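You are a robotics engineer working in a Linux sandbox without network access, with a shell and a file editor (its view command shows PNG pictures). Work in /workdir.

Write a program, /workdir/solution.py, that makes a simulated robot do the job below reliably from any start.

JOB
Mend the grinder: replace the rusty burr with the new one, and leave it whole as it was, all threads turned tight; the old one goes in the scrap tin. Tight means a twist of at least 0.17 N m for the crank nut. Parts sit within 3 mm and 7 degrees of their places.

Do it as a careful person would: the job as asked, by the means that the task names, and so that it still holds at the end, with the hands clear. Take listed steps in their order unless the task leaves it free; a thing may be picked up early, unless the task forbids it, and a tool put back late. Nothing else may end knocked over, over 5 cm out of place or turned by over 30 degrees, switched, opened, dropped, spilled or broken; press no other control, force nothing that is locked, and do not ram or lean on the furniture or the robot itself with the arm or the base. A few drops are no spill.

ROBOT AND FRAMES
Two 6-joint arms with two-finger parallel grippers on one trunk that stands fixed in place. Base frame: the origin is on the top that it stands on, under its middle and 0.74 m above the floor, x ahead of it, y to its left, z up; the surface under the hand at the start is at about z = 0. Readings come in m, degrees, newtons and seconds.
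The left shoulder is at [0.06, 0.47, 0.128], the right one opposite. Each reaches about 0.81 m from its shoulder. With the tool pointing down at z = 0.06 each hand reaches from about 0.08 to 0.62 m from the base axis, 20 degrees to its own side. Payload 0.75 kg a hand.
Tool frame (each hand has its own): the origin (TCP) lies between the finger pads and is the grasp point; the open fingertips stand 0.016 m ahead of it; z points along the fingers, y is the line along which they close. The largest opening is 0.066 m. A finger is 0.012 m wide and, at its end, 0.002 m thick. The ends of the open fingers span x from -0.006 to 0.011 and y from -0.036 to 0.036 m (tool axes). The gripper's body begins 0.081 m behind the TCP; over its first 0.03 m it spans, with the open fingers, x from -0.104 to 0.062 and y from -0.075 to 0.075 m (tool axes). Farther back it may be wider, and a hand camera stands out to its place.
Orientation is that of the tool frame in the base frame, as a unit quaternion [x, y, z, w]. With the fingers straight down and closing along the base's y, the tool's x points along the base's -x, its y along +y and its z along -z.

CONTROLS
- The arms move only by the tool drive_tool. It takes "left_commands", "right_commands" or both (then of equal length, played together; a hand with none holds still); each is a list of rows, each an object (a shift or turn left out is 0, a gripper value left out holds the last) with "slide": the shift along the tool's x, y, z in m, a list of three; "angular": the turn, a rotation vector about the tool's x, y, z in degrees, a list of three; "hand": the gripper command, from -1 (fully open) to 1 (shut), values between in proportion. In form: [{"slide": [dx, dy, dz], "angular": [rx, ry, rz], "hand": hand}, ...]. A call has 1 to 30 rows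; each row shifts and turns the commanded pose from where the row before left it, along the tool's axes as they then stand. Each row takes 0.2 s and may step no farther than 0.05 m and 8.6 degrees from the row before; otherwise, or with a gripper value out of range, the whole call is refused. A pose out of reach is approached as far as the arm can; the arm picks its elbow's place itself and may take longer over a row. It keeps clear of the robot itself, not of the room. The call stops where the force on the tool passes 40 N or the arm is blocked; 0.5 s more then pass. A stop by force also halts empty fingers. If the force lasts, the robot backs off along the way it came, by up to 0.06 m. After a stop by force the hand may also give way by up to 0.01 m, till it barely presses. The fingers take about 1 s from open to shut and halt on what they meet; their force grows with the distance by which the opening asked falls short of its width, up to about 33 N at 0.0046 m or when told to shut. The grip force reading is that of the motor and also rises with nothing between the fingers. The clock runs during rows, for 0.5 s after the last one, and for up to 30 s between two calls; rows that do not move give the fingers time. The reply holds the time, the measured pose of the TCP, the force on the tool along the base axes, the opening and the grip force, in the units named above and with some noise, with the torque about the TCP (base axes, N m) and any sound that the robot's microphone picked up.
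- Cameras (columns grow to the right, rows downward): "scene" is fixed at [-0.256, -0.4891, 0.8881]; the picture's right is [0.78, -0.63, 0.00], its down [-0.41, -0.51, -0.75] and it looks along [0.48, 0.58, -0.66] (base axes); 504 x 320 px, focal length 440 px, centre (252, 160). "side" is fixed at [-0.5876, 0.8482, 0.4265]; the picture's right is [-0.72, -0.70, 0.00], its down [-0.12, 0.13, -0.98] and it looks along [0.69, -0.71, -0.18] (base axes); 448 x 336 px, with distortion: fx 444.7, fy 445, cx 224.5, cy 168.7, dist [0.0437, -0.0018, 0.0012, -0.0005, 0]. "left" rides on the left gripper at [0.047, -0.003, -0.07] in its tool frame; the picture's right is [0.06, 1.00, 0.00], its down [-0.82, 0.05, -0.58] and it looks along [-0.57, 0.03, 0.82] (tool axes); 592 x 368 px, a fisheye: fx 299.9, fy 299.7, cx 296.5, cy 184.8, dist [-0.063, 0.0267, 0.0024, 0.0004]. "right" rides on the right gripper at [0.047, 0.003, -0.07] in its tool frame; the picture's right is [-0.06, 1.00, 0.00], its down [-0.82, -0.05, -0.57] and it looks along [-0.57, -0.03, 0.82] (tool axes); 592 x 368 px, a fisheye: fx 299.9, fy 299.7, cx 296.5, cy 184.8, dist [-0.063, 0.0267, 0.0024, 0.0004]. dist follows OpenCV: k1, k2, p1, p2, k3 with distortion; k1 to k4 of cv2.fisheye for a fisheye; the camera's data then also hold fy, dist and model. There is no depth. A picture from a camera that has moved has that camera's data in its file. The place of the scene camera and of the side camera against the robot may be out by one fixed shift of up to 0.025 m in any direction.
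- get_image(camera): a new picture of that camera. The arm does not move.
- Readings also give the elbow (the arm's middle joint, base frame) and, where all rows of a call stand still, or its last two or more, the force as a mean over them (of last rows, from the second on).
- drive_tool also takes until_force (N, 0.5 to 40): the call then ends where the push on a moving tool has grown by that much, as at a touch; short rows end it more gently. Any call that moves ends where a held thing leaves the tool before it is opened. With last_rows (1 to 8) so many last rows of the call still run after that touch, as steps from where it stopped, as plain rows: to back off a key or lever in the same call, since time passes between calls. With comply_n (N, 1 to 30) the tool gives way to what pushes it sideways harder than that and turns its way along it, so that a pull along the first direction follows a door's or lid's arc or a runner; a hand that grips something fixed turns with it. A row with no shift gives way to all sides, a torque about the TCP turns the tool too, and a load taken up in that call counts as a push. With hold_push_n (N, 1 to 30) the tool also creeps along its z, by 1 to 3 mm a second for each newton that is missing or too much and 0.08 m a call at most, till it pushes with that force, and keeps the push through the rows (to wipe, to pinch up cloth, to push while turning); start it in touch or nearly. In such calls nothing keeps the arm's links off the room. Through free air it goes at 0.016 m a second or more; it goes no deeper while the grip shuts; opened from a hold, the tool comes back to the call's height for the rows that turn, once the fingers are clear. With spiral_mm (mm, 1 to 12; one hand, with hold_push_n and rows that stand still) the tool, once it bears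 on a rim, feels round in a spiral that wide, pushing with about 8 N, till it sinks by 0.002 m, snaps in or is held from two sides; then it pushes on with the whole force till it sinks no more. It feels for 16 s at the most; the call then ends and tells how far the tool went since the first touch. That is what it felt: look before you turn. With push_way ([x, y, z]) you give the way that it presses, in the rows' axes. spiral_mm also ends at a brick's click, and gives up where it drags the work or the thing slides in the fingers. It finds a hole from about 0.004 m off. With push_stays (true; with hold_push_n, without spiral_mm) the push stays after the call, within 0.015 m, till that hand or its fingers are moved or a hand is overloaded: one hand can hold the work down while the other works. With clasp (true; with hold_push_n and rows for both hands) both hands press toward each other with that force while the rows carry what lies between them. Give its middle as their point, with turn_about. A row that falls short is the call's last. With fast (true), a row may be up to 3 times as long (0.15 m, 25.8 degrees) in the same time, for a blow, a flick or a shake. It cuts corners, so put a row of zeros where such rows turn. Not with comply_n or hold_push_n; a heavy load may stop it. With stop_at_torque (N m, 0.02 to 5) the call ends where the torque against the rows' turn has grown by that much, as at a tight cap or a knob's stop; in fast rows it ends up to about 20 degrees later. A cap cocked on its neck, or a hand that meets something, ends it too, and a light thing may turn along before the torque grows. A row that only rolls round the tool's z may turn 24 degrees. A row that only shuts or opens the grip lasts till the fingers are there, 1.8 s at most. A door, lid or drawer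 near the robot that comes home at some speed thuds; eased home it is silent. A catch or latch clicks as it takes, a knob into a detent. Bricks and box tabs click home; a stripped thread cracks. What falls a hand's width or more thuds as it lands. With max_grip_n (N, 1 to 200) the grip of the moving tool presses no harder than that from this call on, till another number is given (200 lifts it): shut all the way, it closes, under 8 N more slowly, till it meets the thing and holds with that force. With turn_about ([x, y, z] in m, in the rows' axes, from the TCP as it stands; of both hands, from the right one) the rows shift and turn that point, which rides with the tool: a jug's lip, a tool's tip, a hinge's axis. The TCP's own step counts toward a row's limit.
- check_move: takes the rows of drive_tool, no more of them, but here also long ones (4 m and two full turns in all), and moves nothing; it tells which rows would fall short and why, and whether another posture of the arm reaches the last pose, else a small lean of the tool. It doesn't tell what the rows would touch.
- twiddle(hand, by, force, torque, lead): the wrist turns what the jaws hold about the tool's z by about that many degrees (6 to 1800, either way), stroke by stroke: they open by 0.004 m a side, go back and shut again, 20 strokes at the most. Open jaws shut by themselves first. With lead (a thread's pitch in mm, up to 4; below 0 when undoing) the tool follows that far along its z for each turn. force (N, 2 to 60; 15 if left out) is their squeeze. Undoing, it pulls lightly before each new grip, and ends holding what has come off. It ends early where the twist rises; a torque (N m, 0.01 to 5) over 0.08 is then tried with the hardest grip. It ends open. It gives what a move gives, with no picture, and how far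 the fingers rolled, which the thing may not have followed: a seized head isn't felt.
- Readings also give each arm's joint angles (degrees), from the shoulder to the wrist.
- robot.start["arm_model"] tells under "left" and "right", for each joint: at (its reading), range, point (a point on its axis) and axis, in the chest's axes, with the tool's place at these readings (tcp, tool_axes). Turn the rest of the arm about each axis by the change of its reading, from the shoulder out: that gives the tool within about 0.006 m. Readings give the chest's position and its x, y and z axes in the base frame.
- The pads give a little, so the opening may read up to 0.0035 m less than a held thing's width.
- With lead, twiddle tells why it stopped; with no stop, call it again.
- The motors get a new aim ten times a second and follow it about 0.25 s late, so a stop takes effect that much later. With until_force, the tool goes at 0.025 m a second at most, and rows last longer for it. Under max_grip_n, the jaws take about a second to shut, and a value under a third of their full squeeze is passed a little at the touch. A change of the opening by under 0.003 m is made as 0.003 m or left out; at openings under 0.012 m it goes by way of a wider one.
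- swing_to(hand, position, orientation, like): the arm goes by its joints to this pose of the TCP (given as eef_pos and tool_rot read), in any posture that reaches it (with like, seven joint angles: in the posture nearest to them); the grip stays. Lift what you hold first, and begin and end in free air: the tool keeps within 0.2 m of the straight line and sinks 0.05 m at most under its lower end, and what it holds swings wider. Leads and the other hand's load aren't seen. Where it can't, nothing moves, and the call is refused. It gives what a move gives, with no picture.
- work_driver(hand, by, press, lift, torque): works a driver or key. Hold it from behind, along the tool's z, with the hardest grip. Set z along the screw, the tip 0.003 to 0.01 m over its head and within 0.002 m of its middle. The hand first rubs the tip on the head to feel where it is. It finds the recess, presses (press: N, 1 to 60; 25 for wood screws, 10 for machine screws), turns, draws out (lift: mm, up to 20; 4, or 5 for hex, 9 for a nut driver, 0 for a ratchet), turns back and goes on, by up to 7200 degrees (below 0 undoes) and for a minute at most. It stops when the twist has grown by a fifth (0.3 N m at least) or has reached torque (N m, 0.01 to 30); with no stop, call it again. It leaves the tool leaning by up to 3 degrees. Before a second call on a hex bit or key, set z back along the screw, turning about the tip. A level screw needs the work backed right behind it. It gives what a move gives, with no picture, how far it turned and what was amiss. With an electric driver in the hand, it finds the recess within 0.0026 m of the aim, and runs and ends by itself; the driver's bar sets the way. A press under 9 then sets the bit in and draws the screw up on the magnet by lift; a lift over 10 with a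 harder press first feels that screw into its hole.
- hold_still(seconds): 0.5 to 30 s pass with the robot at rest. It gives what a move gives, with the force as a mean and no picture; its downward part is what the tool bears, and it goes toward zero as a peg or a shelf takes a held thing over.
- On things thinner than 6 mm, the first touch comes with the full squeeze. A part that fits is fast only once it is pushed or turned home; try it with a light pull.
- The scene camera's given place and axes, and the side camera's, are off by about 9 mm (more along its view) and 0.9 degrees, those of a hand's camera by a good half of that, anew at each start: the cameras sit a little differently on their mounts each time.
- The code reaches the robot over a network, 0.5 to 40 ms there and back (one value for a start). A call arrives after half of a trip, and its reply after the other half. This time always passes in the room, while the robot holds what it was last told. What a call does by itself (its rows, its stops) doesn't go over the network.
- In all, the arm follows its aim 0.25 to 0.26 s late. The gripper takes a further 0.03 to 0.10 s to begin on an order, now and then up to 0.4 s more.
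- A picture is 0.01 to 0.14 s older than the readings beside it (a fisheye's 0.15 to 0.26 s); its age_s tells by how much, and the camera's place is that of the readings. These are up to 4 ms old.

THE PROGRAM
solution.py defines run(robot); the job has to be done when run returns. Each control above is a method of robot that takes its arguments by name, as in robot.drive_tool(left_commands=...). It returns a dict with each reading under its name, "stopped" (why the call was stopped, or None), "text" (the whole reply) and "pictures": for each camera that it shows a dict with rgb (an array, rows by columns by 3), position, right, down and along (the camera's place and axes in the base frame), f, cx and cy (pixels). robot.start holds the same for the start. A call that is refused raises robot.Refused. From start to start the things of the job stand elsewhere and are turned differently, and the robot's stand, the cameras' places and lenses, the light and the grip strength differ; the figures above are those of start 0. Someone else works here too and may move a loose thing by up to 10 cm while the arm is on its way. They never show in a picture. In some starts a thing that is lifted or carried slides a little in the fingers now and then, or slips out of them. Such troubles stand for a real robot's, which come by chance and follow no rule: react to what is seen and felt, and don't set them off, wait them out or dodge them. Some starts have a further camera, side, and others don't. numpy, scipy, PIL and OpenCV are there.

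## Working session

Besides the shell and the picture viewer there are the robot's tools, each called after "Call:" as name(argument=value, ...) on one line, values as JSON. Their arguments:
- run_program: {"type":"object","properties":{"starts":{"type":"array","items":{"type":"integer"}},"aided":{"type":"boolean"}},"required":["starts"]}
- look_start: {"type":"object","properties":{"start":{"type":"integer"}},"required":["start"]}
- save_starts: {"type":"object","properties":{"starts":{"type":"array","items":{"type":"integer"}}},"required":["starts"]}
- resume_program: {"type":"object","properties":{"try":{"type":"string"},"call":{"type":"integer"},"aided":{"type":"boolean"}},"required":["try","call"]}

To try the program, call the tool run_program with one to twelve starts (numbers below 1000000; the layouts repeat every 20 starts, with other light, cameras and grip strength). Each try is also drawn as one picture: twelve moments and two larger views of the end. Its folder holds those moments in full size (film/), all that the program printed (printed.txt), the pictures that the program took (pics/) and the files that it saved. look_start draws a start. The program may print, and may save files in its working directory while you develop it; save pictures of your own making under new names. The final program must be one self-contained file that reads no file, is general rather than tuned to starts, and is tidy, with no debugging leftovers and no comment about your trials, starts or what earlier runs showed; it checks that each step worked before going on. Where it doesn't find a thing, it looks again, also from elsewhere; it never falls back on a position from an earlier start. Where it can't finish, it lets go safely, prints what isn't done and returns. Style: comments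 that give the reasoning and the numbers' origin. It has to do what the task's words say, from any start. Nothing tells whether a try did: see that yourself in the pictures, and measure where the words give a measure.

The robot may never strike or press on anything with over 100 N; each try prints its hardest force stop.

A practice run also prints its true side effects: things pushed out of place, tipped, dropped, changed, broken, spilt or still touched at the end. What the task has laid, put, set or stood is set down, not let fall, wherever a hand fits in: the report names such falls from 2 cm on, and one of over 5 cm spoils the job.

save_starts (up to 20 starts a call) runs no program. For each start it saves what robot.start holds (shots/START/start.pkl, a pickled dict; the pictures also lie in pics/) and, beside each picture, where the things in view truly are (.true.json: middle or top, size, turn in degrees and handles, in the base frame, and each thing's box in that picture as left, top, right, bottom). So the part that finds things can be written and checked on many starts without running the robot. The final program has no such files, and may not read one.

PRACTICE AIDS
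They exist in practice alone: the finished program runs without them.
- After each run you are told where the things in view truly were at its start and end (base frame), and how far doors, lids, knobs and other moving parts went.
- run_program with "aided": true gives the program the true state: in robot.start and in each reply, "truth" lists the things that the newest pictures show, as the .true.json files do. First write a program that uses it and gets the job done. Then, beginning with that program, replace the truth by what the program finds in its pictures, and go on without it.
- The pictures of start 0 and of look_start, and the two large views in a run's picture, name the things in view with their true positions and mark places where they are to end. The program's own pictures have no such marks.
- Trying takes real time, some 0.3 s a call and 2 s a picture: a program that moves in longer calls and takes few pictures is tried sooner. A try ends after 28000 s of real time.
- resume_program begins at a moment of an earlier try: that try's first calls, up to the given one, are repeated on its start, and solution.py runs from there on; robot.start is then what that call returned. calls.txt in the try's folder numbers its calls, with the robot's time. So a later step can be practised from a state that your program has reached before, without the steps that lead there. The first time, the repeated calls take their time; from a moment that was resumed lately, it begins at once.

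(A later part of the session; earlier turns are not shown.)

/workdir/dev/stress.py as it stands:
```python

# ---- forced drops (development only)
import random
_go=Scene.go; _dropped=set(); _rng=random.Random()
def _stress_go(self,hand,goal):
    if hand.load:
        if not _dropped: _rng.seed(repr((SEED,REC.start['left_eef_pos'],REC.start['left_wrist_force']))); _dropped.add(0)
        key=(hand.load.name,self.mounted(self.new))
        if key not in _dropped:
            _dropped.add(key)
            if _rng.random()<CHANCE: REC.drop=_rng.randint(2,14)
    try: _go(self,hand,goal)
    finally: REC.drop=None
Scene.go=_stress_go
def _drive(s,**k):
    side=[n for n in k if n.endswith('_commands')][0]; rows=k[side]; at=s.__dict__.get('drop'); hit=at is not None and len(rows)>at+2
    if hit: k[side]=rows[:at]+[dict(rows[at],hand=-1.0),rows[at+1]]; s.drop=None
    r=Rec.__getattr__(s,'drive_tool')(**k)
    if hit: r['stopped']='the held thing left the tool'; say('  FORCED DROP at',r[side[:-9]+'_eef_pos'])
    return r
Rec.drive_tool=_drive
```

```bash
cd /workdir && ls && wc -l src/*.py && cat build.py && tail -80 runs/037_start90/out.txt
```

```text
build.py
dev
mont.py
old
pics
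runs
shots
show.py
solution.py
src
src_v1
src_v2_mid
src_v3
src_v4
src_v5
src_v5_pre
src_v6
src_v7
src_v8
start0
v
   111 src/a_base.py
   315 src/b_vision.py
   239 src/c_model.py
   304 src/d_hand.py
   248 src/e_room.py
   401 src/f_scene.py
   553 src/g_job.py
  2171 total
"""python3 build.py dev [run step] | final"""
import sys,glob,re
src=''.join(open(f).read() for f in sorted(glob.glob('/workdir/src/*.py')))
if sys.argv[1].startswith('stress'):
    _,seed,chance=sys.argv[1].split(':'); src+=f'\nSEED,CHANCE={seed},{chance}\n'+open('/workdir/dev/stress.py').read(); sys.argv[1]='dev'
if sys.argv[1]=='dev':
    src=open('/workdir/dev/debug.py').read()+''.join(l for l in src.splitlines(True) if not l.rstrip().endswith('#F'))
    if len(sys.argv)>2: src=src.replace('RESUME = None',f'RESUME = ({sys.argv[2]!r},{int(sys.argv[3])})')
else:
    src=''.join(l for l in src.splitlines(True) if not l.rstrip().endswith('#D')).replace('  #F\n','\n')
compile(src,'solution.py','exec')
open('/workdir/solution.py','w').write(src); print(len(src.splitlines()),'lines')
[530 p22 830s]     creep [ 0.64  0.32 25.72 -0.09  0.33 -0.48] 1.9 [2.  6.3 2.6]
[531 p22 831s]     creep [ 0.96  0.59 23.46 -0.09  0.27 -0.5 ] 0.0 [2.4 6.5 2.8]
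[532 p22 831s]     creep [ 0.86  0.1  20.27 -0.27  0.38 -0.57] 0.0 [4.  7.6 2.6]
[533 p22 832s]     creep [-0.89  0.37 17.63 -0.26  0.77  0.06] 0.0 [2.5 8.9 1.6]
[534 p22 833s]     creep [-0.43  0.04 14.94 -0.38  0.73 -0.  ] 0.0 [2.5 9.3 3.2]
[535 p22 834s]     creep [-0.11  0.25 14.03 -0.33  0.6  -0.04] 0.0 [2.7 7.5 1.9]
[536 p22 834s]     creep [ 0.27  0.21 13.94 -0.32  0.51 -0.05] 0.9 [3.  6.8 1.7]
[537 p22 835s]     creep [ 0.45  0.27 10.95 -0.33  0.53 -0.02] 0.0 [2.5 9.9 2.7]
[538 p22 836s]     creep [ 0.2   0.12  8.85 -0.33  0.57 -0.04] 0.0 [3.4 9.  2.5]
[539 p22 836s]     creep [ 0.09  0.29  7.25 -0.32  0.57 -0.04] 0.0 [3.2 9.1 2.7]
[540 p22 837s]     creep [ 0.16  0.09  3.57 -0.39  0.57  0.08] 0.0 [ 3.8 10.6  2.9]
[541 p22 838s]     creep [ 0.21  0.16  3.57 -0.34  0.55  0.12] 1.0 [2.4 7.6 1.8]
[542 p22 838s]     creep [ 0.28  0.16  2.07 -0.34  0.54  0.1 ] 0.0 [ 3.8 11.1  2.7]
[543 p22 839s]     creep [ 0.28 -0.18  0.37 -0.28  0.49  0.08] 0.0 [ 5.  11.5  2. ]
[544 p22 840s]     creep [ 0.19 -0.17  0.37 -0.29  0.5   0.08] 1.0 [ 3.3  8.2 -0.3]
[545 p22 841s]     creep [ 0.18 -0.17  0.37 -0.29  0.5   0.02] 3.0 [2.9 9.4 3.3]
[546 p22 841s]     creep [ 0.14 -0.2   0.29 -0.12  0.46 -0.01] 4.9 [3.8 8.5 5.7]
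[547 p22 842s]     creep [ 0.13 -0.42  0.19  0.23  0.31 -0.09] 6.8 [3.8 7.3 5.8]
[547 p22 842s]   home [ 0.13 -0.42  0.19  0.23  0.31 -0.09] at [236.1 -43.5 189. ] yaw 0.3 tilt 0.4 | truth@547 [245. -42. 189.] yaw 0.0 tilt 1
[553 p23 850s]   calibrate right [-0.72  0.16 -0.56 -0.06  0.4   0.21] 0.82 297
[553 p23 850s]   mounted crank [-0.06  0.86  0.69  5.23  0.2   1.  ] 0.96 at [236.8 -43.8 185.7] yaw 1.4 tilt 5.2 | truth@553 [245. -43. 187.] yaw 0.0 tilt 4
[553 p23 850s] ===== screw the crank nut tight
[553 p23 850s] checkpoint 8 call 553
[556 p24 855s]     known crank nut 1.0 67
[556 p24 855s]   note crank nut at [ 131.2 -159.7    5.5] yaw 32.4 tilt 0.0 | truth@556 [ 139. -158.    7.] yaw 107.0 tilt 0
[556 p24 855s] plan crank nut seat right 0.42 turn 90 lean 0 seat 0
[560 p25 862s]     known crank nut 0.95 60
[560 p25 862s]   note crank nut at [ 132.1 -159.7    5.7] yaw 32.4 tilt 0.0 | truth@560 [ 139. -158.    7.] yaw 107.0 tilt 0
[563 p26 865s]     known crank nut 0.94 76
[563 p26 865s]   note crank nut at [ 131.5 -159.8    5.7] yaw 32.4 tilt 0.0 | truth@563 [ 139. -158.    7.] yaw 107.0 tilt 0
[568 p26 870s]   at grip [ 0.13 -0.33 -0.43  0.07 -0.14 -0.06]
[572 p27 874s]   weigh crank nut [-0.66 -0.14 -1.08  0.38 -0.46  0.08] 1.0 62
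[576 p28 884s]   calibrate right [ 0.1  -0.18  0.75 -0.26  0.42 -0.12] 0.9 149
[576 p28 884s]   weigh crank nut [ 0.02  0.08  0.12  0.09  0.29 -0.04] 1.0 62
[576 p28 884s]   over gate [-0.81  1.38 25.48 -0.33  0.17  0.34] at [234.7   0.3 213.5] yaw -29.3 tilt 0.4 | truth@576 [244.   1. 214.] yaw 45.0 tilt 1
[579 p28 887s]     creep [ 1.17  0.15 16.31 -0.39 -0.28  0.11] 0.0 [ 5.5 13.   4.5]
[580 p28 888s]     creep [ 1.17 -0.11 15.42 -0.48 -0.23  0.1 ] 0.0 [ 5.6 14.1  4.1]
[581 p28 888s]     creep [-0.02 -0.26 14.53 -0.25  0.03 -0.32] 0.0 [3.1 9.5 2.5]
[582 p28 889s]     creep [-0.02  1.02 14.67  0.12  0.01 -0.23] 1.1 [ 3.4 10.3  2.6]
[583 p28 890s]     creep [ 0.35  0.32 12.37 -0.18  0.01 -0.14] 0.0 [1.6 6.1 1.2]
[584 p28 891s]     creep [ 0.51  0.64 10.65 -0.16 -0.    0.08] 0.0 [ 3.6 12.1  2.7]
[585 p28 891s]     creep [ 0.22  0.63  6.91 -0.35  0.15  0.09] 0.0 [ 5.  13.7  3.2]
[586 p28 892s]     creep [-0.19  0.74  5.57 -0.38  0.18  0.13] 0.0 [ 4.1 13.4  4.4]
[587 p28 893s]     creep [-0.17  0.68  5.53 -0.25  0.13  0.13] 2.0 [ 3.7 13.9  6. ]
[588 p28 893s]     creep [-0.16  0.61  5.59 -0.01  0.03  0.08] 4.0 [ 4.5 12.5  5.8]
[589 p28 894s]     creep [-0.16  0.6   5.58  0.15 -0.03  0.08] 6.0 [ 2.9 12.1  7.4]
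[589 p28 894s]   home [-0.16  0.6   5.58  0.15 -0.03  0.08] at [235.4  -0.4 193.6] yaw -29.5 tilt 0.2 | truth@589 [245.   0. 194.] yaw 45.0 tilt 0
[590 p28 901s]   stroke -11 -160 0.13 0.0232
[594 p28 908s]   bite at 5.6 [  0.16   0.98 206.64] 0.0238
[596 p28 920s]   stroke 160 -160 0.07 0.0237
[600 p28 927s]   bite at 4.7 [  0.26   1.07 208.14] 0.0237
[602 p28 939s]   stroke 160 -159 0.09 0.0237
[608 p28 947s]   bite at 3.8 [ -0.32   0.52 204.89] 0.0232
[610 p28 961s]   stroke 160 -159 0.07 0.0232
[614 p28 968s]   bite at 2.9 [  0.03   0.79 205.67] 0.0238
[616 p28 981s]   stroke 160 -159 0.1 0.0238
[621 p28 988s]   bite at 2.0 [  0.06   0.76 203.12] 0.0237
[623 p28 1000s]   stroke 161 -159 0.11 0.0232
[627 p28 1007s]   bite at 1.2 [  0.88   1.96 203.  ] 0.0232
[629 p28 1019s]   stroke 161 -158 0.11 0.0232
[636 p28 1028s]   bite at 0.3 [ -0.46   0.3  200.63] 0.0238
[637 p28 1032s]   stopped: stopped in row 15 (right hand): the torque grew by the amount asked; the commanded pose is now the measured on
[638 p28 1033s]   stroke 161 53 -0.01 0.0232
[642 p28 1037s]   bite at 0.0 [ -0.29  -0.19 202.07] 0.0239
[652 p28 1048s]   not tight 0.1 [0.   0.23 0.18 0.17 0.16 0.1  0.01 0.06 0.12 0.18 0.22] 0.0232
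[657 p28 1052s]   bite at 0.0 [ -0.76  -0.88 201.23] 0.0237
[666 p28 1062s]   tight 0.1 [ 0.   -0.01  0.02  0.03  0.15  0.16  0.17  0.23  0.28  0.28] 0.0232
[672 p29 1069s]   calibrate right [-0.14 -0.22 -0.3  -0.18  0.06  0.14] 0.9 280
[672 p29 1069s]   mounted crank nut [-0.22  0.36  0.14  0.48  0.04  0.  ] 0.97 at [235.3  -0.1 188.1] yaw -177.9 tilt 0.3 | truth@672 [245.   0. 189.] yaw 44.0 tilt 0
[672 p29 1069s] ===== see that all is in its place
[672 p29 1069s] checkpoint 9 call 672
[674 p30 1071s]   calibrate right [-0.47 -0.37  0.34  0.29 -0.25  0.  ] 0.96 110
[674 p30 1071s]   mounted hopper [ 0.99  0.71 -0.43  0.13 -0.43  0.31] 0.94 at [236.4  -0.  137.6] yaw 0.7 tilt 0.5 | truth@674 [245.   0. 138.] yaw 0.0 tilt 0
[676 p31 1072s]   calibrate right [ 0.2   0.17 -0.14 -0.12  0.08  0.04] 0.91 286
[676 p31 1072s]   mounted crank [-0.31  0.55 -0.13  2.27  0.35  1.35] 0.9 at [236.8 -43.3 187.2] yaw 1.8 tilt 2.3 | truth@676 [245. -42. 189.] yaw 0.0 tilt 0
[678 p32 1074s]   calibrate right [ 0.07  0.06  0.01 -0.07  0.03  0.05] 0.9 275
[678 p32 1074s]   mounted crank nut [-0.17  0.32  0.09  0.66  0.3   0.  ] 0.95 at [235.4  -0.1 188.1] yaw -177.9 tilt 0.5 | truth@678 [245.   0. 189.] yaw 44.0 tilt 0
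[681 p33 1079s]     known rusty burr 0.87 138
[681 p33 1079s]   note rusty burr at [ 338.2 -181.    14. ] yaw -31.3 tilt 0.0 | truth@681 [ 347. -180.   15.] yaw -31.0 tilt 0
[682 p33 1084s] END 0 1083.7
```

```bash
cd /workdir && cat src/a_base.py src/b_vision.py
```

```text
"""Mends the grinder: nut, crank and hopper come off, the rusty burr goes into the scrap tin, the
new burr takes its place, and hopper, crank and nut go back on.

The arms are soft and their readings are degrees off, while the parts fit the shaft within a
millimetre. So everything is measured with the hands' own cameras, by laying the outline of a
simple solid model on the picture. The grinder stands fast and serves to correct the readings;
a held part is measured in the fingers just before it goes on. Each part is looked at again after
it has been let go, and is taken up anew from wherever it lies if it is not where it belongs.

Lengths are in metres and angles in radians unless a comment says otherwise.
"""

import contextlib
import functools
import itertools
import math
from collections import Counter, namedtuple

import cv2
import numpy as np
from numpy.linalg import inv
from scipy.optimize import nnls
from scipy.spatial.transform import Rotation

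MM = 0.001
DEG = math.pi / 180
UP = np.array([0.0, 0.0, 1.0])


class Trouble(Exception):
    """The job cannot be finished; the message says why."""


class Setback(Trouble):
    """A step went wrong in a way that a fresh look and another try may mend."""


# ---------------------------------------------------------------- poses (4 x 4 matrices)

def rot(vector):
    return cv2.Rodrigues(np.asarray(vector, float))[0]


def rotvec(R):
    """The rotation vector; the quick formula fails near half a turn."""
    axis = np.array([R[2, 1] - R[1, 2], R[0, 2] - R[2, 0], R[1, 0] - R[0, 1]]) / 2
    sine, cosine = np.linalg.norm(axis), (np.trace(R) - 1) / 2
    if cosine < -0.9:
        return Rotation.from_matrix(R).as_rotvec()
    return axis if sine < 1e-9 else axis * math.atan2(sine, cosine) / sine


def pose(place=(0, 0, 0), R=None):
    T = np.eye(4)
    T[:3, 3] = place
    if R is not None:
        T[:3, :3] = R
    return T


def upright(x, y, z, yaw=0.0):
    return pose((x, y, z), rot(yaw * UP))


def apply(T, points):
    return np.asarray(points) @ T[:3, :3].T + T[:3, 3]


def gap(A, B):
    """Shift and turn, along the outer frame's axes, that take pose A to pose B."""
    return np.r_[B[:3, 3] - A[:3, 3], rotvec(B[:3, :3] @ A[:3, :3].T)]


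def moved(T, step):
    return pose(T[:3, 3] + step[:3], rot(step[3:]) @ T[:3, :3])


def raised(T, height):
    return pose(height * UP) @ T


def yaw_of(T):
    return math.atan2(T[1, 0] - T[0, 1], T[0, 0] + T[1, 1])


def heading_of(tool):
    """The way the hand's camera looks, told by the line along which the fingers close."""
    return math.atan2(-tool[0, 1], tool[1, 1])


def tilt_of(T):
    return math.acos(min(1.0, max(-1.0, T[2, 2])))


def wrap(angle, period=2 * math.pi):
    return (angle + period / 2) % period - period / 2


def toward(angle):
    return np.array([math.cos(angle), math.sin(angle), 0.0])


def square_up(axes):
    """The rotation nearest to three axes that are given to a few decimals."""
    u, _, v = np.linalg.svd(np.array(axes, float).T)
    return u @ v


def downward(heading, lean=0.0):
    """Fingers down, the hand camera looking toward heading, the fingers leaning that way."""
    return rot(heading * UP) @ rot([0, -lean, 0]) @ np.diag([-1.0, 1.0, -1.0])


# ---------------------------------------------------------------- pictures

# Colour of each material as log(r/g), log(g/b) and log brightness, then their spreads. They are
# sampled from pictures balanced on the table top, which takes out the light and the colour cast.
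COLOURS = {
    "table": ((0.12, 0.29, 5.10), (0.045, 0.07, 0.25)),
    "wood": ((0.41, 0.50, 4.60), (0.09, 0.13, 0.42)),
    "green": ((-0.50, 0.36, 3.75), (0.25, 0.18, 0.55)),
    "brass": ((0.33, 1.40, 4.30), (0.13, 0.40, 0.60)),
    "black": ((0.09, 0.10, 3.75), (0.09, 0.11, 0.42)),
    "red": ((1.35, 0.12, 4.20), (0.35, 0.18, 0.45)),
    "rust": ((0.49, 0.28, 3.95), (0.09, 0.09, 0.45)),
    "steel": ((0.06, 0.08, 5.00), (0.07, 0.09, 0.42)),
}
# Steel takes the colour of what it mirrors, so any edge will do for it.
LOOSE = ("any", "steel", "mirror")


def sample(image, pixels):
    """The image's values at an array of (column, row) pairs, between the pixels too."""
    grid = np.asarray(pixels, np.float32).reshape(len(pixels), -1, 2)
    values = cv2.remap(image, grid[..., 0], grid[..., 1], cv2.INTER_LINEAR,
                       borderMode=cv2.BORDER_REPLICATE)
    return values.reshape(*np.shape(pixels)[:-1], *image.shape[2:])


class View:
    """A hand's fisheye picture, and for each material how well each pixel matches it."""

    def __init__(self, picture):
        raw = np.asarray(picture["rgb"], np.float32)
        self.height, self.width = raw.shape[:2]
        self.focal = np.array([picture["f"], picture["fy"]])
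        self.centre = np.array([picture["cx"], picture["cy"]])
        self.dist = picture["dist"]
        self.T = pose(picture["position"],
                      square_up([picture["right"], picture["down"], picture["along"]]))
        self.rgb = cv2.GaussianBlur(raw, (0, 0), 0.6)
        # 8 grey levels are added so that the grain of dark pixels does not count as colour.
        logs = np.log(self.rgb + 8)
        colour = np.dstack([logs[..., 0] - logs[..., 1], logs[..., 1] - logs[..., 2],
                            np.log(self.rgb.mean(2) + 8)])
        table = np.float32(COLOURS["table"][0])
        on_table = (np.abs(colour - table) < (0.13, 0.14, 0.45)).all(2) & (raw.max(2) < 252)
        if on_table.mean() > 0.04:
            colour -= np.median(colour[on_table], 0) - table
        like = {name: np.exp(-0.5 * (((colour - np.float32(mean)) / np.float32(spread)) ** 2)
                             .sum(2)) / np.float32(np.prod(spread))
                for name, (mean, spread) in COLOURS.items()}
        total = sum(like.values()) + 0.02
        self.like = {name: value / total for name, value in like.items()}
        self.like["any"] = 1 - self.like["table"]
        self.blurred = {name: cv2.GaussianBlur(value, (0, 0), 1.5)
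                        for name, value in self.like.items()}
        self.hidden = np.zeros(raw.shape[:2], np.uint8)

    def stretch(self, angle):
        """By how much the lens stretches an angle from its axis (OpenCV's fisheye model)."""
        k, square = self.dist, angle * angle
        return 1 + square * (k[0] + square * (k[1] + square * (k[2] + square * k[3])))

    def project(self, points):
        """Pixels of points given in the camera's frame."""
        X = np.asarray(points, float)
        r = np.hypot(X[..., 0], X[..., 1]) + 1e-12
        angle = np.minimum(np.arctan2(r, X[..., 2]), 1.5)
        return X[..., :2] * (angle * self.stretch(angle) / r)[..., None] * self.focal + self.centre

    def rays(self, pixels):
        """Unit rays in the camera's frame."""
        xy = (np.asarray(pixels, float) - self.centre) / self.focal
        angle = r = np.linalg.norm(xy, axis=-1, keepdims=True) + 1e-12
        for _ in range(6):
            angle = r / self.stretch(angle)
        return np.concatenate([xy / r * np.sin(angle), np.cos(angle)], -1)

    def shows(self, pixels, margin=4):
        inside = ((pixels > margin) & (pixels < (self.width - 1 - margin,
                                                 self.height - 1 - margin))).all(-1)
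        return inside & (sample(self.hidden, pixels) == 0)

    def match(self, stuff, points):
        """How much the picture looks like a material at points of the room, and which it shows."""
        pixels = self.project(apply(inv(self.T), points))
        shown = self.shows(pixels)
        return sample(self.like[stuff], pixels) * shown, shown


# ---------------------------------------------------------------- solids and their outlines

class Lathe:
    """A profile of (radius, height) points in mm, swept round an upright axis. rims are the
    points that make an edge. Those of a sharp solid show even against its own material."""

    def __init__(self, stuff, profile, rims=None, at=(0, 0), sharp=False):
        self.stuff, self.sharp, self.profile = stuff, sharp, np.array(profile, float) * MM
        self.rims = range(len(profile)) if rims is None else rims
        self.at = np.array([*at, 0]) * MM
        self.centre = self.at + self.profile[:, 1].mean() * UP
        self.hull = self.at + np.array([r * toward(a) + z * UP for r, z in self.profile
                                        for a in np.arange(0, 6.2, 0.4 if r > 0.015 else 1)])

    def hit(self, eye, rays):
        """How far from eye each ray first meets the solid."""
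        o, (dx, dy, dz) = eye - self.at, rays.T
        best = np.full(len(rays), np.inf)
        with np.errstate(divide="ignore", invalid="ignore"):
            for (r0, z0), (r1, z1) in zip(self.profile[:-1], self.profile[1:]):
                if z0 == z1:
                    t = (z0 - o[2]) / dz
                    r = np.hypot(o[0] + t * dx, o[1] + t * dy)
                    best = np.where((t > 0) & (t < best) & ((r - r0) * (r - r1) <= 0), t, best)
                    continue
                slope = (r1 - r0) / (z1 - z0)
                r = r0 + slope * (o[2] - z0)
                a = dx * dx + dy * dy - (slope * dz) ** 2
                b = o[0] * dx + o[1] * dy - r * slope * dz
                root = np.sqrt(b * b - a * (o[0] ** 2 + o[1] ** 2 - r * r))
                for t in ((-b - root) / a, (-b + root) / a):
                    z = o[2] + t * dz
                    best = np.where((t > 0) & (t < best) & ((z - z0) * (z - z1) <= 0), t, best)
        return best

    def edges(self, eye, step):
        """Points and tangents of the rims, and of the flanks where the sight grazes them."""
        o, points, tangents = eye - self.at, [np.zeros((0, 3))], [np.zeros((0, 3))]
        for r, z in self.profile[list(self.rims)]:
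            a = np.linspace(0, 2 * np.pi, max(16, int(2 * np.pi * r / step)), endpoint=False)
            points.append(np.c_[r * np.cos(a), r * np.sin(a), np.full(len(a), z)])
            tangents.append(np.c_[-np.sin(a), np.cos(a), 0 * a])
        for (r0, z0), (r1, z1) in zip(self.profile[:-1], self.profile[1:]):
            if abs(z1 - z0) < 2 * MM:
                continue
            graze = (r0 + (r1 - r0) / (z1 - z0) * (o[2] - z0)) / (math.hypot(*o[:2]) + 1e-9)
            if abs(graze) > 0.98:
                continue
            count = max(1, int(abs(z1 - z0) / step))
            for side in (-1, 1):
                out = toward(math.atan2(o[1], o[0]) + side * math.acos(graze))
                a, b = r0 * out + z0 * UP, r1 * out + z1 * UP
                points.append(a + np.outer((np.arange(count) + 0.5) / count, b - a))
                tangents.append(np.tile((b - a) / np.linalg.norm(b - a), (count, 1)))
        return np.vstack(points) + self.at, np.vstack(tangents)


class Box:
    """A block between the given x, y and z limits in mm."""

    def __init__(self, stuff, x, y, z, sharp=False):
        self.stuff, self.sharp = stuff, sharp
        self.low, self.high = np.array([x, y, z], float).T * MM
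        self.centre = (self.low + self.high) / 2
        self.hull = np.stack(np.meshgrid(*[np.linspace(a, b, 2 + int((b - a) / 0.02)) for a, b
                                           in zip(self.low, self.high)]), -1).reshape(-1, 3)

    def hit(self, eye, rays):
        """How far from eye each ray first meets the block."""
        with np.errstate(divide="ignore", invalid="ignore"):
            a, b = (self.low - eye) / rays, (self.high - eye) / rays
        near, far = np.minimum(a, b).max(1), np.maximum(a, b).min(1)
        return np.where((near <= far) & (near > 0), near, np.inf)

    def edges(self, _eye, step):
        """Points and tangents of the twelve edges, which are the same from anywhere."""
        points, tangents = [], []
        for i, j, k in ((0, 1, 2), (1, 2, 0), (2, 0, 1)):
            length = self.high[i] - self.low[i]
            count = int(length / step)
            for a in (self.low, self.high):
                for b in (self.low, self.high):
                    line = np.zeros((count, 3))
                    line[:, i] = self.low[i] + (np.arange(count) + 0.5) / max(count, 1) * length
                    line[:, j], line[:, k] = a[j], b[k]
                    points.append(line)
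                    tangents.append(np.tile(np.eye(3)[i], (count, 1)))
        return np.vstack(points), np.vstack(tangents)


def cast(items, rays):
    """Depth and index (-1: none) of the first of the (solid, pose) items that each ray meets."""
    depths = np.array([solid.hit(inv(T)[:3, 3], rays @ T[:3, :3]) for solid, T in items])
    first = depths.min(0)
    return first, np.where(np.isfinite(first), depths.argmin(0), -1)


# Edge points in the camera's frame, their pixels, outward normals and the material within.
Outline = namedtuple("Outline", "points pixels normals stuff")


def normals_of(view, points, tangents):
    pixels = view.project(points)
    along = view.project(points + 1e-4 * tangents) - pixels
    along /= np.linalg.norm(along, axis=1, keepdims=True) + 1e-12
    return pixels, np.c_[along[:, 1], -along[:, 0]]


def outline(view, solids, T, others=(), spacing=5):
    """Visible edges of solids at pose T where the material changes; others may hide them."""
    eye = inv(T)[:3, 3]
    step = spacing * np.linalg.norm(eye - solids[0].centre) / view.focal[0]
    found = [solid.edges(eye, step) for solid in solids]
    owner = np.concatenate([np.full(len(points), i) for i, (points, _) in enumerate(found)])
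    points = apply(T, np.vstack([points for points, _ in found]))
    pixels, normals = normals_of(view, points, np.vstack([t for _, t in found]) @ T[:3, :3].T)
    keep = view.shows(pixels)
    if not keep.any():
        return Outline(*[np.zeros((0, n)) for n in (3, 2, 2)], np.zeros(0, str))
    owner, points, pixels, normals = owner[keep], points[keep], pixels[keep], normals[keep]
    items = [(solid, T) for solid in solids] + list(others)
    depth, index = cast(items, view.rays(np.vstack([pixels, pixels + normals, pixels - normals])))
    depth, (_, ahead, behind) = depth[:len(pixels)], np.split(index, 3)
    # Rays a pixel to either side of an edge tell what lies within and without it.
    flip = (ahead == owner) & (behind != owner)
    normals[flip] *= -1
    inner, outer = np.where(flip, ahead, behind), np.where(flip, behind, ahead)
    stuff = np.array([solid.stuff for solid, _ in items] + ["none"])
    covered = np.linalg.norm(points, axis=1) - depth
    # A steel wall that stands upright mirrors the table, and so has no outline against it.
    unseen = (stuff[inner] == "mirror") & (abs(view.T[2, :3] @ T[:3, 2]) > 0.7)
    border = (covered < 4 * MM) & (inner == owner) & (stuff[inner] != stuff[outer]) & ~unseen
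    crease = (covered < MM) & np.array([solid.sharp for solid in solids])[owner]
    keep = np.r_[np.flatnonzero(border), np.flatnonzero(crease)]
    # Edges that are seen one upon another count once.
    keep = keep[np.unique(pixels[keep] // 3 @ (1, 1000), return_index=True)[1]]
    return Outline(points[keep], pixels[keep], normals[keep],
                   np.where(border, stuff[inner], "any")[keep])


# ---------------------------------------------------------------- fitting outlines to a picture

def find_edges(view, edge, reach):
    """How far along each normal the material ends (pixels), and how sure that is (0 to 1)."""
    s = np.arange(-reach - 2, reach + 2.01, 0.5)
    across = np.c_[-edge.normals[:, 1], edge.normals[:, 0]]
    grid = (edge.pixels[:, None, None] + s[None, :, None, None] * edge.normals[:, None, None]
            + np.array([-1, 0, 1])[None, None, :, None] * across[:, None, None])
    rgb = sample(view.rgb, grid).mean(2)
    like = np.zeros(rgb.shape[:2])
    for stuff in set(edge.stuff):
        mine = edge.stuff == stuff
        like[mine] = -s / 8 if stuff in LOOSE else sample(view.like[stuff], grid[mine]).mean(2)
    change = np.linalg.norm(rgb[:, 2:] - rgb[:, :-2], axis=2)[:, 2:-2]
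    inner, s = change[:, 1:-1], s[4:-4]
    contrast = inner / (rgb.mean(2)[:, 4:-4] + 20)
    # An edge is a peak of change at which the material stops. A contrast of 12 % stands clear
    # of the grain and counts in full; among equals the stronger and the nearer one wins.
    score = (((inner >= change[:, :-2]) & (inner > change[:, 2:]))
             * np.clip(like[:, :-8] - like[:, 8:], 0, 1) * np.minimum(contrast / 0.12, 1)
             * (1 + 0.3 * np.minimum(contrast, 1)) * (1 - 0.3 * (s / reach) ** 2))
    rows, best = np.arange(len(score)), score.argmax(1)
    a, b, c = (change[rows, best + i] for i in range(3))
    score = score[rows, best]
    return (s[best] + np.clip(0.25 * (a - c) / np.minimum(a - 2 * b + c, -1e-6), -0.5, 0.5),
            np.minimum(score / 0.5, 1) * (score > 0.12))


def best_shift(view, edge, reach):
    """The shift in pixels that lays an outline best over its materials, and how well it lies."""
    steps = np.linspace(-reach, reach, 2 * int(reach / 2.5) + 1) * (reach >= 2.5)
    shifts = np.stack(np.meshgrid(steps, steps), -1).reshape(-1, 2)
    total = np.zeros(len(shifts))
    groups = [(stuff, np.flatnonzero(edge.stuff == stuff))
              for stuff in sorted(set(edge.stuff) & set(COLOURS))]
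    # Steel seldom shows its own colour, but the table stops on one side of its edges.
    if len(edge.stuff) and np.isin(edge.stuff, LOOSE).all():
        groups.append(("any", np.arange(len(edge.stuff))))
    for stuff, mine in groups:
        some, like = mine[::max(1, len(mine) // 60)], view.blurred[stuff]
        at, out = edge.pixels[some][:, None] + shifts, 3 * edge.normals[some][:, None]
        step = sample(like, at - out) - sample(like, at + out)
        total += len(mine) ** 0.5 * (np.abs(step) if stuff == "any" else step).mean(0)
    return shifts[total.argmax()], total.max()


# A fitted pose, its information matrix (shift and turn of the frame that was fitted), the share of
# the outline that the picture bears out, the number of such points, and whether that is proof.
Fit = namedtuple("Fit", "T info share count sure")
NO_FIT = Fit(np.eye(4), np.zeros((6, 6)), 0.0, 0, False)


def fit(view, outline_at, guess, spread, about, shift=0, reaches=(9, 6, 4, 3, 2, 2)):
    """Moves a pose (in the camera's frame) till its outline lies on the picture's edges.

    spread is how far the guess is trusted, as shifts and turns of the frame "about" that rides
    on the thing; with shift, the outline is first sought that many pixels round the guess.
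    Then its points seek their edges within ever smaller reaches, in pixels.
    """
    start = T = guess @ about
    prior = np.diag(1 / np.square(spread))
    for reach in ([None] if shift else []) + list(reaches):
        edge = outline_at(T @ inv(about))
        if len(edge.pixels) < 12:
            return NO_FIT
        slope = np.stack([((view.project(edge.points + 1e-5 * axis) - edge.pixels)
                           * edge.normals).sum(1) / 1e-5 for axis in T[:3, :3].T], 1)
        J = np.c_[slope, np.cross(apply(inv(T), edge.points), slope)]
        if reach is None:
            off, sure, reach = edge.normals @ best_shift(view, edge, shift)[0], 1.0, 1000
        else:
            off, sure = find_edges(view, edge, reach)
        back, step = gap(np.eye(4), inv(T) @ start), np.zeros(6)
        for _ in range(5):
            # Neighbouring points share their errors, so each counts as good to one pixel.
            weight = sure / (1 + ((off - J @ step) / max(0.5, reach / 4)) ** 2)
            info = J.T @ (J * weight[:, None])
            step = np.linalg.solve(info + prior, J.T @ (weight * off) + prior @ back)
        T = T @ moved(np.eye(4), step)
    good = (sure > 0) & (np.abs(off - J @ step) < 1.2)
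    # Print and clutter can bear out half of any outline by chance, and more of a short one for
    # which any edge will do.
    chance = 0.55 + 0.17 * np.isin(edge.stuff, LOOSE).mean() * min(1, 140 / len(good))
    return Fit(T @ inv(about), info, good.mean(), int(good.sum()),
               good.mean() > chance and good.sum() >= 16)
```

```bash
cd /workdir && cat src/c_model.py
```

```text
# ---------------------------------------------------------------- the things of the job

# The fingers' largest opening.
OPEN = 0.066
# The middle of the pads' last centimetre, in the tool frame.
PAD = np.array([4, 0, 14]) * MM
# Heights over the table.
SHAFT_TIP = 194 * MM
TIN_FLOOR = 4 * MM
ALL_ROUND = range(-165, 181, 15)

# A disc or ring by which a thing is first noticed: material, centre, inner and outer radius.
Blob = namedtuple("Blob", "stuff centre inner outer")
# The tool's pose in a part's frame, the opening that it reads there, and how awkward that is.
Grip = namedtuple("Grip", "T width cost")


class Thing:
    """Something to be found in pictures. Its sizes are in mm, measured in close pictures; those
    of the grinder's parts are given as they sit in the whole grinder, crank toward -y.
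    T is its pose as last known, seen tells whether nothing has happened to it since, and upset
    whether it may ever have tumbled.

    It looks the same after a turn by period (0: any turn). rests are the ways it can lie on a
    table, as a tilt about y after a turn about z, in degrees.
    """

    def __init__(self, name, solids, blobs, period=2 * math.pi, rests=((0, 0),)):
        self.name, self.solids, self.period = name, solids, period
        self.blobs = [Blob(stuff, np.array(centre) * MM, inner * MM, outer * MM)
                      for stuff, centre, inner, outer in blobs]
        self.rests = [rot([0, tilt * DEG, 0]) @ rot(turn * DEG * UP) for tilt, turn in rests]
        self.hull = np.vstack([solid.hull for solid in solids])
        self.foot = self.hull[:, 2].min()
        self.middle = pose((self.hull.min(0) + self.hull.max(0)) / 2)
        self.size = np.linalg.norm(np.ptp(self.hull, axis=0))
        self.T, self.seen, self.upset, self.marks = None, False, False, []

    def points(self, T=None):
        return apply(self.T if T is None else T, self.hull)

    def centre(self, T=None):
        return ((self.T if T is None else T) @ self.middle)[:3, 3]

    def alike(self, T):
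        """Of the poses that look like T, the one nearest to the last known."""
        turn = 0 if self.T is None else yaw_of(inv(self.T) @ T)
        return T @ upright(0, 0, 0, (wrap(turn, self.period) if self.period else 0) - turn)

    def levelled(self, T):
        """A thing that seems to lie nearly flat does lie flat, the more so if it never tumbled."""
        lean = np.cross(T[:3, 2], UP) * np.sign(T[2, 2])
        if np.linalg.norm(lean) > (5 if self.upset else 20) * DEG:
            return T
        return pose(self.centre(T), rot(lean) @ T[:3, :3]) @ inv(self.middle)

    def lying(self, place, R):
        """The pose with the turn R whose middle is over place and whose lowest point is at it."""
        T = pose(place, R) @ inv(self.middle)
        return raised(T, place[2] - self.points(T)[:, 2].min())


class Part(Thing):
    """A thing that is carried. On the way to its seat it has to enter something at each of the
    heights in gates. With its grips it can be seated; rescues take it up however it has fallen.
    On its side it rests just as well after a turn about its axis by roll."""

    def __init__(self, name, solids, blobs, period, rests, roll, gates, grips, rescues):
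        super().__init__(name, solids, blobs, period, rests)
        self.gates, self.grips, self.rescues = [gate * MM for gate in gates], grips, rescues
        self.marks = [solid for solid in solids if isinstance(solid, Box) and period == math.pi]
        self.pad = apply(grips[0].T, PAD)[2]
        self.clear = max(self.gates[0], SHAFT_TIP - self.foot)
        self.layings = np.array([rest @ rot(turn * DEG * UP) for rest in self.rests
                                 for turn in range(0, 360, roll)])

    def clearance(self, grip, ups):
        """The open hand's least height over a table on which the part lies, for each of the
        directions ups in its frame. The hand may lean 4 degrees more than is read."""
        shape = hand_points(opening(grip.width))
        hand = apply(grip.T, shape) @ ups.T - 4 * DEG * (PAD[2] - shape[:, 2:])
        return hand.min(0) - (self.hull @ ups.T).min(0)

    def laying(self, grip, upright_worth=2.0):
        """The best way to lay the part down with a grip, and its price. That counts the part's
        tilt, the hand's lean and, most of all, any want of room for the hand."""
        ups = self.layings[:, 2]
        cost = (upright_worth * np.arccos(ups[:, 2].clip(-1, 1)) + slant(-ups @ grip.T[:3, 2])
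                + 2 * np.maximum(0, -self.clearance(grip, ups)) / MM)
        return self.layings[cost.argmin()], cost.min()


def slant(cosine):
    """The price of a hand that leans from straight down: 1 at 45 degrees."""
    return (np.arccos(np.clip(cosine, -1, 1)) / (45 * DEG)) ** 2


def grips_on(pad, width, turns, leans, at=(0, 0), point=PAD, cost=0.0):
    """Grips across an upright cylinder, with the given point of the tool at the height pad.
    width is the opening that is read on it; it is a little under the size, as the pads give."""
    return [Grip(pose(np.array([*at, pad]) * MM, downward(turn * DEG, lean * DEG)) @ pose(-point),
                 width * MM, cost) for turn in turns for lean in leans]


def opening(width):
    """12 mm to spare on each side: safe for the approach, yet clear of the neighbours."""
    return min(OPEN, width + 0.024)


def body():
    """Bare steel only mirrors what is round it, so it hides things but gives no outline."""
    return Thing("grinder", [
        Box("wood", (-60.2, 60.2), (-60.2, 60.2), (88.8, 97)),
        Box("wood", (-54.5, 54.5), (-54.5, 54.5), (10, 88.8)),
        Box("wood", (-61.2, 61.2), (-77, 77), (0, 10)),
        Box("mirror", (-72, -54), (-7, 7), (27, 41)),
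        Lathe("black", [(31.9, 97), (31.9, 107.5), (26, 107.5)], rims=[0, 1]),
        Lathe("mirror", [(5, 97), (5, 180), (3, 180), (3, 194), (0, 194)], rims=[]),
    ], [("green", (0, 0, 150), 24, 48)])


def tin():
    walls = ([Box("red", x, (-53, 53), (0, 25)) for x in ((-63, -62), (62, 63))]
             + [Box("red", (-63, 63), y, (0, 25)) for y in ((-53, -52), (52, 53))])
    return Thing("scrap tin", [Box("red", (-62, 62), (-52, 52), (0, 4))] + walls,
                 [("red", (0, 0, 15), 0, 58)], math.pi)


def nut():
    """It is held on the wrist's axis, so that the last joint alone can turn it."""
    return Part("crank nut", [
        Lathe("brass", [(3.2, 181), (7, 181), (7, 186), (12.05, 186), (12.7, 186.65),
                        (12.7, 194.35), (12.05, 195), (3.6, 195)], rims=range(1, 7)),
        Lathe("brass", [(3.6, 195), (3.2, 195), (3.2, 181)], rims=[1, 2], sharp=True),
    ], [("brass", (0, 0, 190), 4, 12)], 0, [(0, 0), (43, 0), (90, 0), (180, 0)], roll=15,
        gates=[13], grips=grips_on(185.5, 23.8, ALL_ROUND, [0], point=PAD * UP),
        rescues=grips_on(188.5, 23.8, ALL_ROUND, ALL_ROUND))


def crank():
    """Its gates are the shaft's tip and the flat that drives it. A lean of 12 degrees shows the
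    camera its hub. It tumbles about its long arm, so a rescue takes the knob; standing on its
    head it hides that, and is first laid on its side by the arm."""
    return Part("crank", [
        Lathe("black", [(4, 169), (10.9, 169), (10.9, 181), (4, 181)], rims=[1, 2]),
        Box("black", (-6.9, 6.9), (-89, 0), (169.5, 174)),
        Lathe("wood", [(7, 174), (7, 181.1), (12.9, 189), (12.9, 203.9), (10.6, 207.5), (7, 209),
                       (0, 209)], rims=range(6), at=(0, -82.2)),
    ], [("wood", (0, -82.2, 197), 0, 12), ("black", (0, 0, 175), 4, 11)], 2 * math.pi,
        [(0, 0), (75, 0), (-75, 0), (132, -17), (-132, 17), (162, -90)], roll=360,
        gates=[25, 11], grips=grips_on(175, 21.5, (-90, 90), [12]),
        rescues=grips_on(196, 25.5, ALL_ROUND, range(-120, 121, 15), at=(0, -82.2))
        + grips_on(173, 13.3, (-90, 90), (165, 180, 195), at=(0, -52)))


def hopper():
    """Its enamel is so glossy that the cone's outside may take any colour. A rescue takes the
    hub from above or, as it barely fits between the fingers, at some cost the collar from below."""
    return Part("hopper", [
        Lathe("green", [(50.3, 151), (50.3, 152), (47.7, 152), (25.5, 118), (25.5, 107),
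                        (29.1, 107), (29.1, 119.5)], rims=[0, 1, 4, 5], sharp=True),
        Lathe("any", [(29.1, 119.5), (50.3, 151)], rims=[1]),
        Lathe("green", [(5, 138), (10.9, 138), (10.9, 169), (5, 169)], rims=[1, 2], sharp=True),
        Box("green", (-4, 4), (-44, 44), (144, 149), sharp=True),
    ], [("green", (0, 0, 145), 20, 46)], math.pi, [(0, 0), (64, 0), (157, 0), (180, 0)], roll=15,
        gates=[56, 42, 12], grips=grips_on(153, 21.5, (-90, 90), [12]),
        rescues=grips_on(160, 21.5, ALL_ROUND, range(-45, 46, 15))
        + grips_on(113, 57.5, ALL_ROUND, [*range(-180, -104, 10), *range(110, 180, 10)], cost=1))


def burr(name, face, wall):
    """A ring with two ears, held above them for its seat and between them for a rescue from
    below. The new one's faces look grey, while its walls mirror what is round it.
    Seen from the side, it shows as a patch rather than a ring."""
    ears = [Box(face, (-8.4, 8.4), y, (97, 106), sharp=True) for y in ((24, 32.1), (-32.1, -24))]
    return Part(name, [
        Lathe(face, [(24.9, 118.3), (24.9, 119), (20.6, 119)], rims=[1, 2], sharp=True),
        Lathe(face, [(16.6, 97), (24.9, 97), (24.9, 97.7)], rims=[1], sharp=True),
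        Lathe(wall, [(24.9, 97.7), (24.9, 118.3)], rims=[]),
        Lathe(wall, [(20.6, 119), (16.6, 97)], rims=[]),
    ] + ears, [(face, (0, 0, 108), 17, 25), (face, (0, 0, 108), 0, 14)], math.pi,
        [(0, 0), (90, -30), (90, 0), (90, 30), (180, 0)], roll=180, gates=[11],
        grips=[grip for turn in range(-60, 61, 15) for grip in
               grips_on(114.3, 49.5, (turn - 90, turn + 90), (12, 24), cost=(turn / 60) ** 2)],
        rescues=grips_on(114.3, 49.5, ALL_ROUND, range(-45, 46, 15))
        + grips_on(108, 49.5, (-120, -90, -60, 60, 90, 120), ALL_ROUND))


@functools.lru_cache
def hand_points(width):
    """Points on the fingers, their rail, the camera, the motor's box and the wrist: x range,
    y range and z in mm, from the gripper's data and its pictures."""
    half = width / MM / 2
    blocks = [((0, 10), (half, half + 3), 16), ((-8, 14), (half, half + 10), -6),
              ((-18, 18), (half, half + 20), -28), ((-27, 20), (half, half + 32), -52),
              ((-28, 28), (0, 80), -72), ((40, 66), (0, 22), -58), ((-104, -50), (0, 45), -94),
              ((-50, 62), (0, 45), -100), ((-50, 62), (0, 45), -125), ((-45, 45), (0, 45), -150),
              ((-45, 45), (0, 45), -175)]
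    points = np.vstack([Box("black", x, y, (z, z)).hull for x, y, z in blocks])
    return np.unique(np.vstack([points, points * (1, -1, 1)]), axis=0)


def finger_edges(width):
    """Three straight outline edges of each finger, as (side, from, to) in the tool frame."""
    for side in (-1, 1):
        near, far = (np.array([x * MM, side * width / 2, 16 * MM]) for x in (9.6, -0.8))
        yield side, far + 55 * MM * np.array([-0.37, side * 0.10, -1]), far
        yield side, far, near
        yield side, near, near + 22 * MM * np.array([0.20, side * 0.43, -1])


def finger_outline(view, width, T):
    """The outline of the fingertips, with the tool at T in the camera's frame."""
    points, tangents = [], []
    for side, a, b in finger_edges(width):
        share = np.linspace(0.12, 0.88, max(8, int(np.linalg.norm(b - a) / (1.5 * MM))))
        points.append(a + np.outer(share, b - a))
        tangents.append(np.tile(side * (b - a), (len(share), 1)))
    points = apply(T, np.vstack(points))
    pixels, normals = normals_of(view, points, np.vstack(tangents) @ T[:3, :3].T)
    keep = view.shows(pixels)
    return Outline(points[keep], pixels[keep], normals[keep], np.full(keep.sum(), "black"))


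def hide_fingers(view, width, T):
    """Marks the pixels that the fingers and their carriers cover."""
    for side in (-1, 1):
        corners = np.array([(-27, 7, -54), (-0.8, 0, 16), (9.6, 0, 16), (13.6, 8.6, -4),
                            (17, 30, -20), (18, 70, -22), (-27, 90, -54)]) * (MM, side * MM, MM)
        corners[:, 1] += side * width / 2
        rim = np.vstack([np.linspace(a, b, 10) for a, b in zip(corners, np.roll(corners, -1, 0))])
        shape = [np.round(view.project(apply(T, rim))).astype(np.int32)]
        cv2.fillPoly(view.hidden, shape, 1)
        cv2.polylines(view.hidden, shape, True, 1, 7)
    # The lens shows nothing of use beyond 62 degrees from its axis.
    pixels = np.dstack(np.meshgrid(np.arange(view.width), np.arange(view.height)))
    view.hidden[view.rays(pixels)[..., 2] < math.cos(62 * DEG)] = 1
```

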